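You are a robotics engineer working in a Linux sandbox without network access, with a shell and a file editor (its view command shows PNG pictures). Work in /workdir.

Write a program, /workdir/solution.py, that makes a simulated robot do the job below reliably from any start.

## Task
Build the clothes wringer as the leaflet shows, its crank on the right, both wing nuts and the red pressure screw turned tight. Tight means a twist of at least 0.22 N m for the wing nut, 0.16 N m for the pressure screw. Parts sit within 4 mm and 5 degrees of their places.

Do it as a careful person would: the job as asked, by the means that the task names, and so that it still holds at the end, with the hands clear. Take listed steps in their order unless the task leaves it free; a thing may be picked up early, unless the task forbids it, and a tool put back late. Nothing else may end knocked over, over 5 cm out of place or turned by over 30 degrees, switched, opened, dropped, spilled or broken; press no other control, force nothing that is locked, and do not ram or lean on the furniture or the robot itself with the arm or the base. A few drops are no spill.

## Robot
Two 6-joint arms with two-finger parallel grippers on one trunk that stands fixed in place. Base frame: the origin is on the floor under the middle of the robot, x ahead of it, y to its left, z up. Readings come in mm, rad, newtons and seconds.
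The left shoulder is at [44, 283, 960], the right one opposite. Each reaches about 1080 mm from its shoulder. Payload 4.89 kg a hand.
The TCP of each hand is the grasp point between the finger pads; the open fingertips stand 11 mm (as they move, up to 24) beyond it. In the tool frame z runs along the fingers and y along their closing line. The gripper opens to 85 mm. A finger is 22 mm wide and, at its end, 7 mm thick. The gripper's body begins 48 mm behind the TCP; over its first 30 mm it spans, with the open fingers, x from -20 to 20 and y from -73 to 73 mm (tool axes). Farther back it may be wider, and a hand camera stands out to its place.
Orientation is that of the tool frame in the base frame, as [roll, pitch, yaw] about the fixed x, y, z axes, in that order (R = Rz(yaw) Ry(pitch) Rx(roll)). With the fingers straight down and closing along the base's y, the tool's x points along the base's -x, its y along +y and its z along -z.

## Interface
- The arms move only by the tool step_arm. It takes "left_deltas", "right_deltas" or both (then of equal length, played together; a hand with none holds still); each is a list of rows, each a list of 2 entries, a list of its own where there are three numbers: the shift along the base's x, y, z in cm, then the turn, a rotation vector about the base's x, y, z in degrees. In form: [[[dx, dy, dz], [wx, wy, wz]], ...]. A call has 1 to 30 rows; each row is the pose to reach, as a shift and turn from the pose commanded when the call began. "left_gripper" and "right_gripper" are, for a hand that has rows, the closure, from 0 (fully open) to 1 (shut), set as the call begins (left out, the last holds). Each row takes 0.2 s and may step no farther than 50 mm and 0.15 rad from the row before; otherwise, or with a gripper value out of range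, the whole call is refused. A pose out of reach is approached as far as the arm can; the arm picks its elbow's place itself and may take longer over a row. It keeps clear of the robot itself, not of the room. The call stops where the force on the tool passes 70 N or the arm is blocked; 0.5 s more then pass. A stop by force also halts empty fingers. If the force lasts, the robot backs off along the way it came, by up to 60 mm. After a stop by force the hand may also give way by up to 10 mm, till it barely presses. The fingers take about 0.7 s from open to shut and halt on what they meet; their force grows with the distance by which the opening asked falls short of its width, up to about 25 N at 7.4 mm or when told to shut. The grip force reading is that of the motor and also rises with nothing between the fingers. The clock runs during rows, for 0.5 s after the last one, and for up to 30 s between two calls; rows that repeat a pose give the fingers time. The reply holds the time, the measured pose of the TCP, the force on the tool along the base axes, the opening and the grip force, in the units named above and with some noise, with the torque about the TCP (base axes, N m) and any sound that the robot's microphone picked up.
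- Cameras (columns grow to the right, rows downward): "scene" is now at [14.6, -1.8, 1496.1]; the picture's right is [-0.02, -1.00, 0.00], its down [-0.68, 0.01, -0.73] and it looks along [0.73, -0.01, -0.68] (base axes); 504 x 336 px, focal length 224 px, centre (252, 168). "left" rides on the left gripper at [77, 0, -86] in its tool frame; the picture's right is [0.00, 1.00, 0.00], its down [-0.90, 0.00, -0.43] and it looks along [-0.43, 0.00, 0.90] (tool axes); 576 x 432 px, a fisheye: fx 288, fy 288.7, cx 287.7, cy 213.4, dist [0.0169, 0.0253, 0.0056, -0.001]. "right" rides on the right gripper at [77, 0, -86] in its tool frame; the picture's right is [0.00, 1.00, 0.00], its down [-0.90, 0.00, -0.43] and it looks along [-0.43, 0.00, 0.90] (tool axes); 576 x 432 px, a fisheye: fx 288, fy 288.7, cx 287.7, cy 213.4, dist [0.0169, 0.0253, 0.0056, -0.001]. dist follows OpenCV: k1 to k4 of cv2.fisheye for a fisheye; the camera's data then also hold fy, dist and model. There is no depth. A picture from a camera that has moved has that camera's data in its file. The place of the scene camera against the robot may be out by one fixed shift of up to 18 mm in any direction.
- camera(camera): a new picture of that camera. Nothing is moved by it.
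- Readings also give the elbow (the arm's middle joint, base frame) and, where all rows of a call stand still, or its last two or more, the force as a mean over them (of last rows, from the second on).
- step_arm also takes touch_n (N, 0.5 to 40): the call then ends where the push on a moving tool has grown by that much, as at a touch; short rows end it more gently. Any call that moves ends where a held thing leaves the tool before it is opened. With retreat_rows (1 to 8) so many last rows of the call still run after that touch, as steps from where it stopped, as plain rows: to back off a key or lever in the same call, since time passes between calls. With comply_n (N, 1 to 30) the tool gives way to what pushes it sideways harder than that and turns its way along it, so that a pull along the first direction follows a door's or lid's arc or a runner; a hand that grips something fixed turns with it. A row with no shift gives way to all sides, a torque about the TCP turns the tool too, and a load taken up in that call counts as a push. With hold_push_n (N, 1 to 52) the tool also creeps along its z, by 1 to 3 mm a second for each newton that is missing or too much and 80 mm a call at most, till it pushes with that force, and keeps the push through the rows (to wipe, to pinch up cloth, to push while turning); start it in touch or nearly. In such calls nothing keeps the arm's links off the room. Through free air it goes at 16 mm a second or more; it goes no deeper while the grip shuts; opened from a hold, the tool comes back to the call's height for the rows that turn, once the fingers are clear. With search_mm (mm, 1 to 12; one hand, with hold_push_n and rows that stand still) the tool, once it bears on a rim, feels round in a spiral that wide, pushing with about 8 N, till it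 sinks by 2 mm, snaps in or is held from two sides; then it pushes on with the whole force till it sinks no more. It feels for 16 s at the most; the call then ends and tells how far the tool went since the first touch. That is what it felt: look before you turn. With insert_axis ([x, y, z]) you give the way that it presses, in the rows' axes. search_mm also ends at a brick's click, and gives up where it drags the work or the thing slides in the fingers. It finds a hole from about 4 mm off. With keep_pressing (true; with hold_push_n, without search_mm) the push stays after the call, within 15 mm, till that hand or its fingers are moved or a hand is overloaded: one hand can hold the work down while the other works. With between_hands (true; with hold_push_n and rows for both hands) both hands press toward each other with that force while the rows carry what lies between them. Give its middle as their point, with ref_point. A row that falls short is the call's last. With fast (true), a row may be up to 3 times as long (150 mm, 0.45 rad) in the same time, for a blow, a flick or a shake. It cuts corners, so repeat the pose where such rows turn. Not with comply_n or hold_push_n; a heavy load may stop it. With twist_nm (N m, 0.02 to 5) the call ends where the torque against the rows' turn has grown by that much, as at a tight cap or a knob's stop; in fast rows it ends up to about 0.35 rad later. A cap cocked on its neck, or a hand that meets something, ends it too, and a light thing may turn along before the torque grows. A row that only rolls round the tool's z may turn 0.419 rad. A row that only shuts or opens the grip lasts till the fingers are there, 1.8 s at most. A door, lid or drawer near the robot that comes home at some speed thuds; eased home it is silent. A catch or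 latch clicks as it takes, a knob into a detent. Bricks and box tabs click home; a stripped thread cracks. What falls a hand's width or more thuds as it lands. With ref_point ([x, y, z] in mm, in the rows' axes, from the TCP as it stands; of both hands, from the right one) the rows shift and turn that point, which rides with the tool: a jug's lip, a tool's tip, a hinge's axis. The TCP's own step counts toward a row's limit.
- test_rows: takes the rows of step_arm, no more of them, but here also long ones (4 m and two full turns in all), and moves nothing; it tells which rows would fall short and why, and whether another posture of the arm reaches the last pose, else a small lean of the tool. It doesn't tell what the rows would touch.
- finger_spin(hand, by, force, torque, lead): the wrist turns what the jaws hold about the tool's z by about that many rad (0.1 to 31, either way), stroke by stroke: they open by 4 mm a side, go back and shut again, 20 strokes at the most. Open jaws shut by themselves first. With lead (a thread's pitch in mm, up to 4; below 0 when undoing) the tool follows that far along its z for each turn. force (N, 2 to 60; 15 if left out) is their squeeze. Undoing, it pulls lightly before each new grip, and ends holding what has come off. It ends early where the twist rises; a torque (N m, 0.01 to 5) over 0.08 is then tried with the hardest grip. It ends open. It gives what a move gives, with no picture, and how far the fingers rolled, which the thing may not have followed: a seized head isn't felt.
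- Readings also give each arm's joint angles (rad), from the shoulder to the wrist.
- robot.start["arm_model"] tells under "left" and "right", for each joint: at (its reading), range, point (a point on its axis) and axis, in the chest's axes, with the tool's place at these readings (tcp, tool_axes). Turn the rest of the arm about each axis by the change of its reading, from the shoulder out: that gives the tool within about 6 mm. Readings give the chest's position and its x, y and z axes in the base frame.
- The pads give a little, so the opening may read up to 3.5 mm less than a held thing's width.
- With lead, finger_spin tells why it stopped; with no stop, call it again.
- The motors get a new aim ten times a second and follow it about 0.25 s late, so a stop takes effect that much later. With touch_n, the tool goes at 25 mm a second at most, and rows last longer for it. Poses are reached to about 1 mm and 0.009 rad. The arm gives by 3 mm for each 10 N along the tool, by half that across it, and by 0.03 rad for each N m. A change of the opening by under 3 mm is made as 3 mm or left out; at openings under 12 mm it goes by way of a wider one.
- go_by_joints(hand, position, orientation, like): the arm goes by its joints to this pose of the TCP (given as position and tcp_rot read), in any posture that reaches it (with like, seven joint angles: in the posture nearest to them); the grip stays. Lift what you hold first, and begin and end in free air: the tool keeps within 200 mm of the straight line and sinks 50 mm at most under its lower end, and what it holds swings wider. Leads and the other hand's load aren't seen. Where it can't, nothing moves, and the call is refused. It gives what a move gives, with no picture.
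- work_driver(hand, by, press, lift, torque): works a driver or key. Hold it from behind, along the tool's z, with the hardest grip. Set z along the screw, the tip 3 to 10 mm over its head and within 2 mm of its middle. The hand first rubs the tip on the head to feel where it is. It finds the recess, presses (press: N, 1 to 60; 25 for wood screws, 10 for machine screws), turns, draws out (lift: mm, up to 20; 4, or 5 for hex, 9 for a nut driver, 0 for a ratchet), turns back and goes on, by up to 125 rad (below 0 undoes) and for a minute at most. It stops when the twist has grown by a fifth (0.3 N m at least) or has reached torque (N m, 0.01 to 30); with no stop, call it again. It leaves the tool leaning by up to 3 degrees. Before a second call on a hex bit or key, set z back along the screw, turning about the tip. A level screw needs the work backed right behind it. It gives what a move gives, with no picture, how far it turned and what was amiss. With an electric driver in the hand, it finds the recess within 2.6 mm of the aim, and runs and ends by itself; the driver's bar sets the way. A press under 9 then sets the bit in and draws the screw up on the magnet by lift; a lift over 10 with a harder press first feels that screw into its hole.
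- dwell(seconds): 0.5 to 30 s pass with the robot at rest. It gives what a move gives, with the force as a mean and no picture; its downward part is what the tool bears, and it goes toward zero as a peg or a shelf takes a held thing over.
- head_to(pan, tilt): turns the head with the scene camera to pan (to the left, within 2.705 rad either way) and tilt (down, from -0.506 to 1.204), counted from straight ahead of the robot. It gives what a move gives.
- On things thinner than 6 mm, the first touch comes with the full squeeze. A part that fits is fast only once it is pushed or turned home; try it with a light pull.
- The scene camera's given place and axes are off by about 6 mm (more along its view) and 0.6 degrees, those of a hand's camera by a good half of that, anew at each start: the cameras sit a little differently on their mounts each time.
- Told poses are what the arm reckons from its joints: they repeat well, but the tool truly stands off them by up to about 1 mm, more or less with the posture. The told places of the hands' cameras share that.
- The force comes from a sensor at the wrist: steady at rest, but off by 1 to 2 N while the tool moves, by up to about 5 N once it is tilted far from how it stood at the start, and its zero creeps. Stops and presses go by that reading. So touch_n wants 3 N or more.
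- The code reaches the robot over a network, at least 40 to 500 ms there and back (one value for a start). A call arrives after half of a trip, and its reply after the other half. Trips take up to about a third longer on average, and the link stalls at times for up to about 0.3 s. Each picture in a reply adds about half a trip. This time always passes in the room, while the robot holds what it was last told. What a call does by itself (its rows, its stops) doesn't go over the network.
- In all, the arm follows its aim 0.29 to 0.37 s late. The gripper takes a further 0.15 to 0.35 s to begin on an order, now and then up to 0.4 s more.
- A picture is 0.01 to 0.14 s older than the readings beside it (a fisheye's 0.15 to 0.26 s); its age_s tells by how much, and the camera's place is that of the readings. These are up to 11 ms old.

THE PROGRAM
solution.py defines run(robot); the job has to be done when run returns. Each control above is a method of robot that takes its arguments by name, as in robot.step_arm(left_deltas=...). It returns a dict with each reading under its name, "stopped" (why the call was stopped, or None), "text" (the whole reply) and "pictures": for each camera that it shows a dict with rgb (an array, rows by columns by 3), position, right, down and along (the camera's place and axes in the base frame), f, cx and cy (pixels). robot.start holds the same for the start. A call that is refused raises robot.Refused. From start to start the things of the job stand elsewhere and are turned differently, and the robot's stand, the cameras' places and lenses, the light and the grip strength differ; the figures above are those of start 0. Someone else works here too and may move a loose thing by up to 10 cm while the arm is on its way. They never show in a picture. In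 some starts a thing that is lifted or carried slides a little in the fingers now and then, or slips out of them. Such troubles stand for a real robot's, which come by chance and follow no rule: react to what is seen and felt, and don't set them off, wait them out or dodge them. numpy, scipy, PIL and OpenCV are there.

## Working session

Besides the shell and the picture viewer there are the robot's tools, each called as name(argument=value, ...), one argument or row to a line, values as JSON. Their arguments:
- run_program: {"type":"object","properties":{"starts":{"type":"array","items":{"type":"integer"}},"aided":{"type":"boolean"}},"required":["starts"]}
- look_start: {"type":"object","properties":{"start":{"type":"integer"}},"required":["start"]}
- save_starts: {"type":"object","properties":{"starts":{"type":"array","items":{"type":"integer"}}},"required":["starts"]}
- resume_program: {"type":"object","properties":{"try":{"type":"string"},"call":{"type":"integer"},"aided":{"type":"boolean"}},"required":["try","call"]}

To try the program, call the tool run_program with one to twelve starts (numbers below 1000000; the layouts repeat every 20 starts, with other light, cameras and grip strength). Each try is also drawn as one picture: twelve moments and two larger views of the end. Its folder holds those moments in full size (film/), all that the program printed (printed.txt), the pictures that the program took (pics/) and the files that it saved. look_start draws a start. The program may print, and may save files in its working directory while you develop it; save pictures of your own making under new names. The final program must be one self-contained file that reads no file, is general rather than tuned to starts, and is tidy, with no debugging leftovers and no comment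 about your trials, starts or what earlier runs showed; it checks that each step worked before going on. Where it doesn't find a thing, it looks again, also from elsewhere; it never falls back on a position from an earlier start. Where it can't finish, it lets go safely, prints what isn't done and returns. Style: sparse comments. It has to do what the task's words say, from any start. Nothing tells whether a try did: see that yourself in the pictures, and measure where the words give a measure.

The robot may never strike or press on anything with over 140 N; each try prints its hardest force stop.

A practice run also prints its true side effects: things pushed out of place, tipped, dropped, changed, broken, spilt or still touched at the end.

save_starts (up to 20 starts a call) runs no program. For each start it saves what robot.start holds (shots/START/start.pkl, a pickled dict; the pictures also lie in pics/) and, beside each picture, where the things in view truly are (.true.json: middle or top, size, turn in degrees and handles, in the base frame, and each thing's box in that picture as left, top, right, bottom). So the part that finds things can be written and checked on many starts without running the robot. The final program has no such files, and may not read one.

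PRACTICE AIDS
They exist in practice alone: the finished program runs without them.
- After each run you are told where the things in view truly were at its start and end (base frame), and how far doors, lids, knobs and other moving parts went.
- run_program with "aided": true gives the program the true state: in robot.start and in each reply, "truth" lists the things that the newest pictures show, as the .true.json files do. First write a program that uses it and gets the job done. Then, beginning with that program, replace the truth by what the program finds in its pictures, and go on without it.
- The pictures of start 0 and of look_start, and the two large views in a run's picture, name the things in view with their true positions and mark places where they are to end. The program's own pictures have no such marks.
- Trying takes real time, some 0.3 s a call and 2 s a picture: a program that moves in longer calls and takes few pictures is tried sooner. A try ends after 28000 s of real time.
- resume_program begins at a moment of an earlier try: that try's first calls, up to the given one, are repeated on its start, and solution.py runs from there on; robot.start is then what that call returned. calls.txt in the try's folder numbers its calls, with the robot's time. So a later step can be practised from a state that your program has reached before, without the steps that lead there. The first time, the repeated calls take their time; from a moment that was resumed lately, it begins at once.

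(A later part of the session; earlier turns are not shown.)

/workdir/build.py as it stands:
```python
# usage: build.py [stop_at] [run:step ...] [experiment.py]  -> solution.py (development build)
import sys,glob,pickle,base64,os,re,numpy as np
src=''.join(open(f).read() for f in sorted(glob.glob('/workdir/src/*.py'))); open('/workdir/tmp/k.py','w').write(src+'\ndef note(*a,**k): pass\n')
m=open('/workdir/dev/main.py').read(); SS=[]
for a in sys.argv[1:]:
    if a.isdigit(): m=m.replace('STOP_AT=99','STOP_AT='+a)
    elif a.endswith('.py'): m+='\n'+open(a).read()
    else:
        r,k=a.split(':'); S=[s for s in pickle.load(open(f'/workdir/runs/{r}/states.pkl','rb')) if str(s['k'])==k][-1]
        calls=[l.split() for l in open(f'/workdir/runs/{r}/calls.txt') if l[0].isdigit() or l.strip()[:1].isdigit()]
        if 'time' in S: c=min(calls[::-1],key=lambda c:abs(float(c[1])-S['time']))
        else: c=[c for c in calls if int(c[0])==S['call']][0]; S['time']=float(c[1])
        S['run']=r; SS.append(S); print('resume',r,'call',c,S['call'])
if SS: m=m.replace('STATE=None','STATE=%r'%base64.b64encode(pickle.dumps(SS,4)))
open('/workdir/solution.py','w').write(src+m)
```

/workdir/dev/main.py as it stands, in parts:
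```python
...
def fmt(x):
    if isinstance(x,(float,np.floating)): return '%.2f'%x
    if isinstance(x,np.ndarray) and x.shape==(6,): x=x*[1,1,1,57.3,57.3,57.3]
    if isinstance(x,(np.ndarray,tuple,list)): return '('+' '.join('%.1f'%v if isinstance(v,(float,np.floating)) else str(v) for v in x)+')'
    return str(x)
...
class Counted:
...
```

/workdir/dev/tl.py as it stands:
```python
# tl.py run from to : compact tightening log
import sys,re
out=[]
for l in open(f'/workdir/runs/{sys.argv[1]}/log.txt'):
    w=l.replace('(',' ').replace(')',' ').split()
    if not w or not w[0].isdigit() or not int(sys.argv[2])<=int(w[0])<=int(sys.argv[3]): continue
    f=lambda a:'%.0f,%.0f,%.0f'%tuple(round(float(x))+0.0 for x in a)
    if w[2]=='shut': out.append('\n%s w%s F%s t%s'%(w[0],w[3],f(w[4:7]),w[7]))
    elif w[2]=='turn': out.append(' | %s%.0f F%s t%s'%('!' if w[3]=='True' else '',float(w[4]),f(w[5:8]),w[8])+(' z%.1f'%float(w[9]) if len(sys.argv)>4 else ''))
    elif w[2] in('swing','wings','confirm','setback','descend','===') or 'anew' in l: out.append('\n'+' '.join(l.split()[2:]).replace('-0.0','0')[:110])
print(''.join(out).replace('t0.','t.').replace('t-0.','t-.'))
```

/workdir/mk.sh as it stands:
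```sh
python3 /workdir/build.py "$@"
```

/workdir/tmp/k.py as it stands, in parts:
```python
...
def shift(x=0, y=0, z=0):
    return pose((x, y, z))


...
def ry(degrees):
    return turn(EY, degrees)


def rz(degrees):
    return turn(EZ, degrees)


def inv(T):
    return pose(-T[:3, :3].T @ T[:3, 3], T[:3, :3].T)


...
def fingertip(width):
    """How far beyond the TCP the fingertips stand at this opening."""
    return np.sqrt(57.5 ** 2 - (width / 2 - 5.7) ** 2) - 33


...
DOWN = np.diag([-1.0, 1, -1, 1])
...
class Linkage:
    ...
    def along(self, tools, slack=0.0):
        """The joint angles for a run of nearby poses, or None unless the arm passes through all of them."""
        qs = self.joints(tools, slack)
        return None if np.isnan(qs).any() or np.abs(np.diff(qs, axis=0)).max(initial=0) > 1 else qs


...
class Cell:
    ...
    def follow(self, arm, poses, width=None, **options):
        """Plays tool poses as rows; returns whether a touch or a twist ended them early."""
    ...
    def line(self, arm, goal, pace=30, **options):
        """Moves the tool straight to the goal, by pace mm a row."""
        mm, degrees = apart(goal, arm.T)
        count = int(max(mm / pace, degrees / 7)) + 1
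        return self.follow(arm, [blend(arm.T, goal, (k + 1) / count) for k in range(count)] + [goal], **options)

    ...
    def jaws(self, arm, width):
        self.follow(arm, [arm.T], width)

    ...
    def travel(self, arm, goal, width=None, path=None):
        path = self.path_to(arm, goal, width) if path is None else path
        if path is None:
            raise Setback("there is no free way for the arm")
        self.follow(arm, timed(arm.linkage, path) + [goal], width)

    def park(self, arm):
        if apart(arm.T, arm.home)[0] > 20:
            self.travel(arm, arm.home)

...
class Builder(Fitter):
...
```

```bash
cd /workdir; python3 dev/tl.py 021_start20 440 905 | cut -c1-230 | awk '!/^[0-9]+ w/ || NF>7 || NR%5==0'
```

```text
441 w14.70 F-1,0,0 t.02 | 30 F0,0,-1 t-.02 | 150 F3,2,2 t.03
446 w14.70 F-3,1,0 t-.00 | 30 F0,0,0 t.01 | 150 F6,0,0 t.03
451 w14.70 F2,-1,0 t-.00 | 180 F-3,4,5 t.01
455 w14.70 F-8,3,0 t-.01 | 30 F0,1,0 t.01 | 150 F10,1,0 t.03
460 w14.70 F7,-2,-1 t-.02 | 30 F2,-3,-1 t.01 | 30 F1,-2,1 t.02 | 30 F-4,2,0 t.03 | 30 F1,-1,0 t.03 | 60 F2,2,2 t-.01
468 w14.10 F-4,1,-1 t-.01 | 30 F-1,1,-1 t-.04 | 150 F0,1,3 t.03
473 w14.10 F-3,1,0 t.02 | 30 F0,0,-1 t.02 | 150 F7,-1,0 t.04
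478 w14.10 F2,-1,0 t-.00 | 180 F-1,4,2 t.05
482 w14.10 F-6,3,1 t-.01 | 30 F0,0,0 t-.00 | 150 F8,3,1 t.05
487 w14.10 F4,-1,0 t.02 | 30 F4,-2,0 t.05 | 30 F0,-1,0 t.04 | 120 F0,1,1 t.03
493 w14.10 F-7,2,0 t-.03 | 30 F-2,3,0 t.03 | 30 F-2,2,0 t-.03 | 120 F8,-3,0 t.03
499 w14.10 F1,-2,0 t.01 | !26 F-1,1,0 t-.07 | 5 F-1,1,1 t.09 | !4 F-2,1,1 t-.12 | 5 F0,1,0 t.16 | !2 F-2,2,0 t-.16 | 5 F-1,1,0 t.21 | !2 F0,1,1 t-.11 | 5 F-1,1,0 t.26 | 5 F-1,-1,0 t.30 | 5 F2,2,0 t.42 | 5 F-1,0,0 t.49
frame anew 0.54 (0.2 1.1 -0.2 0 0 0.1)
wings 0.43 251.10 (-0.3 -0.3 -7.5 -0.3 -0.4 31.0) #53 T527:(-14 111 210)/31.0 527:(-186 -53 5)/125.0
=== step 10 wing nut
descend -1.03
confirm 0.44 128.81 (2.4 1.0) (-0.3 -1.6 -1.8 -0.7 -0.7 -0.3) #58
swing 0.79 right 0.00 (-255.0 180.0)
wings 0.42 308.00 (0.1 0 -0.8 -0.3 -1.3 134.5) #59 T569:(-14 111 210)/31.0 569:(15 -109 216)/135.0
572 w14.70 F1,1,0 t.02 | 29 F-1,0,0 t-.00
576 w14.70 F1,0,0 t-.00 | 30 F0,1,0 t-.01 | 150 F1,-1,0 t.03
581 w14.70 F-3,-1,0 t.01 | 30 F0,1,0 t-.02 | 150 F1,2,0 t-.00
586 w14.70 F-1,0,0 t.00 | 180 F1,2,0 t.01
590 w14.70 F2,0,0 t-.01 | 180 F-4,-2,3 t.03
594 w14.70 F-3,-2,1 t-.01 | 30 F0,0,0 t-.01 | 150 F2,5,0 t.03
599 w14.70 F3,1,0 t-.03 | 180 F-2,1,3 t-.00
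603 w14.70 F-1,0,0 t-.03 | 180 F1,-1,3 t.02
607 w14.70 F2,0,0 t-.01 | 180 F2,2,1 t-.02
611 w14.70 F-2,-1,1 t-.02 | 180 F2,1,0 t-.05
615 w14.10 F-3,-1,0 t-.00 | 180 F6,3,0 t.03
619 w14.10 F3,1,0 t.01 | 30 F-1,1,0 t-.00 | 150 F-1,-4,0 t.02
624 w14.10 F-6,-2,1 t.02 | 30 F0,0,1 t.01 | !142 F2,3,1 t-.11 | 5 F2,2,0 t.09
630 w14.10 F1,0,0 t.13 | !6 F0,0,0 t-.11 | 5 F0,0,0 t.28 | 5 F1,-1,0 t.28 | 5 F0,0,0 t.32 | 5 F0,0,0 t.38
frame anew 0.55 (0.2 -0.3 0.2 0.0 0 -0.2)
wings 0.30 241.97 (0.7 1.1 -7.8 0.2 -0.7 108.4) #60 T651:(-14 111 210)/31.0 651:(15 -109 210)/105.0
=== step 11 pressure screw
descend 0.84
confirm 0.49 178.36 (0.3 2.1) (0.0 1.9 0.1 2.1 -0.1 1.4) #65
swing 1.22 left 15.00 (-337.5 90.0)
wings 0.49 202.25 (0.2 -0.8 1.2 -0.1 0.5 74.0) #66 T704:(1 1 208)/74.0
707 w49.90 F0,0,0 t-.01 | 30 F-2,5,0 t.05 | 21 F3,-1,0 t.01
712 w17.60 F3,-4,0 t.01 | 30 F1,-2,0 t-.03 | 60 F-4,0,1 t-.02
717 w49.90 F1,-3,0 t-.01 | 30 F-3,0,1 t-.01 | 30 F0,-1,1 t-.05 | 30 F0,0,1 t-.00
723 w17.60 F0,0,0 t-.00 | 90 F-1,4,0 t-.03
727 w49.90 F1,0,2 t.00 | 90 F0,1,1 t-.03
731 w17.90 F1,0,0 t.01 | 90 F-1,0,0 t-.00
735 w49.90 F0,0,0 t.00 | 90 F1,1,0 t-.04
739 w17.90 F0,1,0 t.00 | 90 F2,-2,1 t-.04
743 w49.90 F2,-6,0 t.02 | 30 F1,-2,2 t-.03 | 60 F-7,4,1 t-.03
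748 w17.90 F-1,2,0 t-.01 | 90 F-2,4,0 t-.08
752 w49.90 F5,-3,1 t.00 | 30 F-5,1,0 t-.02 | 30 F2,-2,0 t-.01 | 30 F-1,-1,2 t.01
758 w17.90 F5,-6,1 t.02 | 30 F-3,-2,0 t-.02 | 30 F-1,-2,1 t-.04 | 30 F-1,1,0 t-.02
764 w49.90 F0,0,0 t.01 | 90 F-3,2,2 t-.05
768 w17.90 F3,-4,0 t-.00 | 30 F0,-2,0 t-.04 | 60 F-2,1,1 t-.04
773 w49.90 F0,1,0 t-.01 | 90 F1,2,0 t-.06
777 w17.90 F-2,3,0 t.01 | 30 F0,0,-1 t-.09 | 60 F4,0,0 t-.04
782 w49.90 F0,-3,2 t.01 | 30 F-1,0,0 t-.04 | 60 F0,4,3 t-.05
787 w17.90 F0,-1,0 t.01 | 90 F-4,5,1 t-.05
791 w49.90 F0,-1,0 t.03 | 90 F-1,1,1 t-.05
795 w17.90 F2,-3,0 t.01 | 30 F-4,0,0 t-.01 | 30 F2,-1,0 t-.05 | 30 F1,0,1 t-.04
801 w49.90 F1,-2,2 t-.00 | 30 F0,0,0 t-.04 | 60 F-4,2,0 t-.05
806 w17.90 F1,-1,0 t-.00 | 90 F-5,5,1 t-.08
810 w49.90 F-1,4,0 t-.02 | 30 F4,1,0 t-.04 | 30 F1,0,0 t-.06 | 30 F0,-1,0 t-.05
816 w17.90 F5,-3,0 t-.01 | 30 F-4,-2,0 t-.01 | 30 F0,-3,0 t-.05 | 30 F-2,1,1 t-.03
822 w49.90 F1,-2,0 t-.01 | !17 F0,0,0 t-.17 | 5 F1,1,0 t.10 | !7 F0,2,0 t-.31 | 5 F-1,1,0 t.23 | 5 F1,0,0 t.20 | 5 F0,0,0 t.71
frame anew 0.53 (-0.1 1.0 0 -0.1 0.0 0.1)
wings 0.48 202.65 (0.4 -1.2 -7.9 0.1 0.8 73.5) #67 T845:(1 2 199)/74.0
=== step 12 feed board
descend 0.95
confirm 0.54 549.24 (1.1 0.6) (-0.3 0.7 -0.8 -0.1 0.6 -0.1) #74
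```

```bash
cd /workdir; grep -ihE "crack|thud|click" runs/021_start*/log.txt | head -5; python3 dev/tl.py 021_start30 806 945 | grep -v anew| cut -c1-200 | head -22; echo S31; python3 dev/tl.py 021_start31 470 565 | grep -v anew | cut -c1-220;  python3 dev/tl.py 021_start31 700 795 | grep -v anew | cut -c1-220
```

```text
wings 0.49 290.46 (0.8 -0.2 -1.4 -0.3 0.2 3.5) #73 T806:(-9 113 211)/31.0 806:(18 -107 216)/4.0
809 w14.80 F0,2,0 t.03 | !26 F0,-2,1 t.29
813 w37.70 F0,0,0 t.01 | !30 F0,-2,1 t.13 | 5 F-1,0,1 t.08 | !54 F-3,1,2 t.42
819 w14.80 F1,0,2 t-.04 | 30 F-3,0,2 t.01 | !30 F-2,-1,2 t.18 | 5 F0,0,2 t.27 | 5 F-1,0,2 t.37 | 5 F0,-1,2 t.42
wings 0.50 284.10 (0.8 -0.8 -1.3 0 -0.4 -6.5) #74 T840:(-9 112 211)/31.0 840:(18 -107 216)/174.0
setback the wing nut jams before it is home T840:(-9 112 211)/31.0 840:(18 -107 216)/174.0
swing 1.25 right 60.00 (-292.5 90.0)
wings 0.48 283.07 (1.3 0.4 -1.8 -0.3 0.3 -5.4) #75 T844:(-9 112 211)/31.0 844:(18 -107 216)/174.0
847 w14.80 F0,1,1 t.08 | 17 F-3,-2,0 t.19
851 w38.00 F-4,-1,0 t.03 | 30 F-2,0,1 t.09 | !0 F0,-2,1 t.09 | 5 F-2,1,1 t.13 | !12 F-2,-2,1 t.14 | 5 F1,0,1 t.26 | 5 F-3,-1,2 t.30 | 5 F0,-2,1 t.43 | 5 F0,1,2 t.48
wings 0.49 292.69 (1.1 -0.3 -1.5 0.2 1.0 89.3) #76 T875:(18 -108 215)/91.0
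setback the wing nut jams before it is home T875:(18 -108 215)/91.0
swing 1.25 right 60.00 (-292.5 90.0)
wings 0.46 299.42 (1.3 -0.4 -1.9 -0.3 -0.1 89.3) #77 T879:(-9 112 211)/32.0 879:(18 -108 215)/91.0
882 w37.70 F-3,2,-1 t-.04 | !18 F-1,0,-1 t.15 | 4 F1,0,-1 t.17
887 w14.80 F4,1,1 t.03 | 30 F-5,-2,1 t.03 | !30 F-2,-3,2 t.26 | 5 F0,-1,2 t.34 | 5 F0,-1,2 t.41
wings 0.47 310.72 (1.0 -0.2 -2.1 -0.1 -0.4 -0.2) #78 T907:(-9 112 211)/32.0 907:(18 -108 215)/0.0
setback the wing nut jams before it is home T907:(-9 112 211)/32.0 907:(18 -108 215)/0.0
swing 1.25 right 60.00 (-292.5 90.0)
wings 0.49 281.85 (1.3 0.4 -2.3 -0.1 -0.3 -0.6) #79 T911:(-9 112 211)/32.0 911:(18 -108 215)/0.0
914 w14.80 F0,0,0 t-.05 | 22 F2,0,2 t.13
S31

descend -1.05
confirm 0.47 173.11 (1.9 0.9) (-0.6 0.1 -1.8 -0.3 0.9 -1.8) #57
swing 1.22 left 75.00 (-322.5 90.0)
wings 0.53 265.37 (-0.2 0.8 -1.7 0 0.0 59.8) #58 T483:(-12 112 216)/61.0 483:(-182 -72 6)/166.0
486 w38.00 F0,0,0 t.06 | 22 F0,0,0 t-.08
490 w14.80 F0,0,0 t-.04 | 30 F1,-2,0 t.12 | 30 F6,0,0 t.11 | 30 F-1,-1,0 t-.06
496 w37.70 F0,0,0 t-.02 | 30 F1,1,0 t.25 | 5 F1,0,-1 t.30 | 5 F1,0,0 t.30
wings 0.55 288.63 (0.1 0.1 -1.8 0.4 -0.2 107.1) #59 T516:(-12 112 216)/-73.0 516:(-182 -72 6)/166.0
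setback the wing nut jams before it is home T516:(-12 112 216)/-73.0 516:(-182 -72 6)/166.0
swing 1.22 left 75.00 (-322.5 90.0)
wings 0.49 276.22 (-0.7 0.5 -2.1 0.2 0 105.4) #60 T520:(-12 112 216)/-73.0 520:(-182 -72 6)/166.0
523 w38.00 F0,-2,0 t-.16 | 30 F1,-1,0 t.05 | 38 F1,1,3 t-.20
528 w14.80 F0,0,0 t.01 | 30 F0,1,0 t.21 | 30 F-1,0,0 t.16 | 30 F-4,-1,1 t-.00
534 w37.20 F0,0,0 t-.00 | 30 F0,2,1 t.17 | 30 F-1,2,0 t.09 | !3 F1,-2,0 t.11 | 5 F2,-1,0 t.13 | 22 F2,-1,1 t-.01
542 w37.70 F0,-1,0 t-.01 | 90 F4,-4,2 t.05
546 w14.30 F2,-2,0 t-.01 | 30 F1,-2,0 t.22 | 30 F-1,-2,1 t.15 | 30 F-2,-2,1 t.03
552 w37.20 F0,0,0 t-.02 | 90 F9,-2,2 t-.07
556 w14.30 F-2,2,0 t.01 | 90 F4,2,3 t.11
560 w37.20 F-4,2,0 t.10
setback the part slipped out of the fingers T563:(-12 112 214)/41.0 563:(-182 -73 6)/166.0
swing 1.22 left 75.00 (-322.5 90.0)

descend -1.72
confirm 0.57 176.47 (1.9 0.6) (-0.4 -0.2 -1.8 0 0.6 0.5) #67
swing 1.21 right 75.00 (-300.0 90.0)
wings 0.51 240.70 (0.8 -0.1 -1.1 0.5 0 103.7) #68 T721:(-11 111 210)/50.0 721:(17 -109 216)/104.0
724 w38.00 F0,0,-1 t-.06 | 30 F1,-1,0 t.02 | 14 F-1,-2,2 t.06
729 w14.80 F-1,0,0 t-.06 | 30 F0,1,0 t.18 | !5 F1,0,0 t.12 | 5 F2,0,0 t.22 | !5 F2,-2,1 t.23 | 5 F3,2,0 t.18 | 30 F2,-1,0 t.20 | 10 F0,-2,0 t.02
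739 w37.20 F-4,0,0 t-.06 | !22 F8,-6,0 t.74 | 5 F-2,-2,0 t.17 | !7 F1,-1,0 t.21 | 5 F1,2,-1 t.14 | !1 F4,-1,0 t.33
wings 0.44 293.04 (1.0 0.3 -1.7 0.3 0.2 7.1) #69 T760:(-11 111 210)/50.0 760:(17 -109 216)/7.0
setback the wing nut jams before it is home T760:(-11 111 210)/50.0 760:(17 -109 216)/7.0
swing 1.21 right 75.00 (-300.0 90.0)
wings 0.46 267.38 (1.2 0 -1.2 0.2 0.8 7.0) #70 T764:(-11 111 210)/50.0 764:(17 -109 216)/7.0
767 w14.80 F0,2,0 t.06 | 30 F6,1,0 t.13 | 7 F2,-4,-1 t-.06
772 w37.70 F-6,-2,0 t.09 | 30 F2,3,1 t.23 | 5 F-1,2,1 t.31 | 5 F2,0,1 t.31
wings 0.44 311.25 (0.5 0.1 -1.0 -0.2 0.3 131.6) #71 T791:(-11 111 210)/50.0 791:(17 -109 216)/-49.0
setback the wing nut jams before it is home T791:(-11 111 210)/50.0 791:(17 -109 216)/-49.0
swing 1.21 right 75.00 (-300.0 90.0)
wings 0.46 245.50 (1.2 -0.1 -1.0 -0.1 0.1 131.6) #72 T795:(-11 111 210)/50.0 795:(17 -109 216)/-49.0
```

```bash
cd /workdir; cat > dev/x6.py <<'E'
def run(robot):
    job=Builder(Counted(robot)); R=job.robot
    for arm,lean,top in ((job.arms[0],75,-322.5),(job.arms[1],60,-292.5),(job.arms[1],15,-292.5)):
        axis=shift(800,arm.side*130,1130); best=None
        for flip in (0,180):
            hold=shift(z=6)@ry(-lean)@DOWN@shift(-5,0,6-fingertip(15))@rz(flip)
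            if arm.linkage.along([axis@rz(top-k)@hold for k in range(0,91,10)]) is not None: break
        job.park(arm.other); job.travel(arm,axis@rz(top)@hold,15)
        for rep in range(2):
            job.line(arm,axis@rz(top)@hold); job.jaws(arm,15); zero=arm.T[:3,:3].T@np.c_[arm.force,arm.torque]; out=[fmt(arm.force)+fmt(arm.torque*10)]
            for leg in range(3):
                poses=[axis@rz(-a)@inv(axis)@arm.T for a in (7.5,15,22.5,30,30,30)]
                s=job.follow(arm,poses,twist_nm=0.08); f,m=(np.c_[arm.force,arm.torque]-arm.T[:3,:3]@zero).T; out.append('%d F%s M%s'%(s,fmt(f),fmt(m*10)))
            print(arm.name,lean,flip,' | '.join(out).replace('-0.0','0'))
    print(R.last['text'][:900])
E
./mk.sh dev/x6.py
```

```text
(no output)
```

run_program(
  starts=[31],
  aided=true,
)

```text
start 31: the program ran to its end; ended at 71 s after 35 calls; force stops 0; side effects: none; picture: runs/022_start31/film.png
truly, at the start (base frame, mm): wringer frame middle [935.0, 40.0, 855.0], turned -90.0 degrees; drip pan middle [816.0, 403.0, 756.0], turned 173.0 degrees; wooden bearing middle [814.0, -47.0, 760.0], turned -39.0 degrees; brass bearing middle [833.0, 71.0, 763.0], turned 85.0 degrees; wooden bearing middle [717.0, 140.0, 760.0], turned 137.0 degrees; brass bearing middle [693.0, 13.0, 754.0], turned 103.0 degrees; crank roller middle [879.0, -192.0, 771.0], turned 0.0 degrees; plain roller middle [850.0, 314.0, 771.0], turned 0.0 degrees; leaf spring middle [845.0, -235.0, 761.0], turned 0.0 degrees; top bar middle [895.0, 242.0, 766.0], turned -2.0 degrees; feed board middle [861.0, -329.0, 766.0], turned 166.0 degrees; wing nut middle [721.0, 65.0, 755.0], turned 93.0 degrees; wing nut middle [750.0, -34.0, 755.0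], turned 166.0 degrees; pressure screw middle [698.0, -111.0, 758.0], turned 84.0 degrees; wringer parts board middle [875.0, 40.0, 764.0], turned -90.0 degrees
truly, at the end (base frame, mm): wringer frame middle [935.0, 40.0, 855.0], turned -90.0 degrees; drip pan middle [816.0, 403.0, 756.0], turned 173.0 degrees; wooden bearing middle [814.0, -47.0, 760.0], turned -39.0 degrees; brass bearing middle [833.0, 71.0, 763.0], turned 85.0 degrees; wooden bearing middle [717.0, 140.0, 760.0], turned 137.0 degrees; brass bearing middle [693.0, 13.0, 754.0], turned 103.0 degrees; crank roller middle [879.0, -192.0, 771.0], turned 0.0 degrees; plain roller middle [850.0, 314.0, 771.0], turned 0.0 degrees; leaf spring middle [845.0, -235.0, 761.0], turned 0.0 degrees; top bar middle [895.0, 242.0, 766.0], turned -2.0 degrees; feed board middle [861.0, -329.0, 766.0], turned 166.0 degrees; wing nut middle [721.0, 65.0, 755.0], turned 93.0 degrees; wing nut middle [750.0, -34.0, 755.0], turned 166.0 degrees; pressure screw middle [698.0, -111.0, 758.0], turned 84.0 degrees; wringer parts board middle [875.0, 40.0, 764.0], turned -90.0 degrees
truly, parts that move: red mailer left front ear turns from 90 (shut) to 0 (open) degrees: -0 at the start, -0 to -0 on the way, -0 at the end
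left 75 0 (-2.1 -1.7 -1.6)(1.4 -2.0 0.6) | 1 F(0.1 -0.6 0.4) M(-0.2 0.1 0.9) | 1 F(0.8 -0.4 0) M(-0.1 0 1.0) | 1 F(0.6 -0.6 0.6) M(-0.3 0.4 1.4)
left 75 0 (-1.6 -2.1 -1.4)(1.2 -1.7 1.6) | 1 F(0.6 0.1 0.0) M(0 -0.2 -0.2) | 1 F(0.9 -1.3 0.5) M(0.5 0.4 1.7) | 1 F(0.7 -0.6 0.1) M(0.1 -0.4 0.7)
right 60 0 (-0.6 -2.2 0.7)(0.1 -0.3 0.5) | 0 F(1.0 -0.2 0.4) M(0.5 0.8 0.4) | 1 F(2.3 0.3 0.6) M(-0.1 1.8 0.9) | 1 F(1.4 -0.2 0.6) M(0.4 1.2 0.7)
right 60 0 (-0.9 -1.9 1.0)(-0.5 -0.3 0.1) | 1 F(1.1 -0.6 -0.2) M(0.7 0.3 1.2) | 0 F(1.6 -1.0 0.3) M(1.4 0.8 1.3) | 1 F(2.3 -0.9 -0.5) M(1.5 0.5 1.2)
right 15 0 (0.1 -0.8 1.1)(0.6 0.2 0.2) | 0 F(0.4 0.3 -0.4) M(-0.2 0.3 -0.1) | 0 F(0.9 0.1 -0.7) M(-0.1 0.9 -0.3) | 0 F(1.1 -0.1 -1.1) M(0.3 1.0 -0.3)
right 15 0 (0.3 -0.5 0.4)(0.4 0.2 0.3) | 0 F(-0.3 0.4 0.7) M(-0.6 -0.1 -0.5) | 0 F(0.6 0.2 0.6) M(0.2 1.0 -0.3) | 0 F(0.4 -0.3 0.4) M(1.0 0.5 -0.5)
time: 71.2
left_position: [498.7, 440.3, 1080.0]
left_tcp_rot: [3.133, 0.002, 3.14]
left_contact_force: [0.0, 0.0, -0.2]
left_mean force: [0.01, -0.13, 0.05]
left_wrist_torque: [0.02, 0.01, 0.0]
left_gripper_width: 15.1
left_grip_force: 0.1
left_joint angles: [-0.353, -0.166, 0.0, 1.883, 1.724, 1.578, -0.354]
left_elbow: [-3.1, 388.9, 1379.0]
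right_position: [800.2, -130.4, 1154.6]
right_tcp_rot: [-3.139, 0.262, 2.745]
right_contact_force: [-0.1, -0.6, 0.8]
right_mean force: [0.11, -0.7, 0.89]
right_wrist_torque: [0.12, 0.01, -0.02]
right_gripper_width: 14.8
right_grip_force: 0.0
right_joint angles: [0.251, 0.644, 0.0, 0.752, 1.606, 1.728, 0.632]
right_elbow: [306.2, -350.0, 1300.0]
right joints allow a turn about the tool's z of: [2.443, -3.665]
chest position: [-0.1, -0.1, 960.0]
chest axes: [[1.0, 0.0, 0.0], [0.0, 1.0, 0.0], [0.0, 0.0, 1.0]]
head pan, tilt: [0.002, 0.716]
```

```bash
cd /workdir && ls && wc -l src/*.py dev/*.py && cat mk.sh
```

```text
build.py
dev
kin.py
mk.sh
pics
runs
shots
solution.py
src
start0
tmp
tool.py
truth.py
up.py
   185 src/a_geom.py
   142 src/b_shapes.py
   209 src/c_vision.py
   154 src/d_kin.py
   116 src/e_kinds.py
   236 src/e_search.py
   169 src/f_cell.py
   244 src/g_plan.py
   354 src/h_hands.py
   157 src/i_threads.py
    13 src/j_run.py
    30 dev/collect.py
    41 dev/ds.py
    22 dev/dv.py
    22 dev/e1.py
    73 dev/e2.py
    33 dev/e3.py
    22 dev/e4.py
    29 dev/fake.py
     7 dev/gr.py
    34 dev/m1.py
    20 dev/m2.py
    19 dev/m3.py
    26 dev/m4.py
    51 dev/main.py
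    69 dev/shapes.py
    24 dev/sv.py
     8 dev/t1.py
    14 dev/t2.py
    11 dev/tl.py
    47 dev/x0.py
    42 dev/x1.py
    19 dev/x2.py
    70 dev/x3.py
    41 dev/x4.py
    22 dev/x5.py
    15 dev/x6.py
  2790 total
python3 /workdir/build.py "$@"
```

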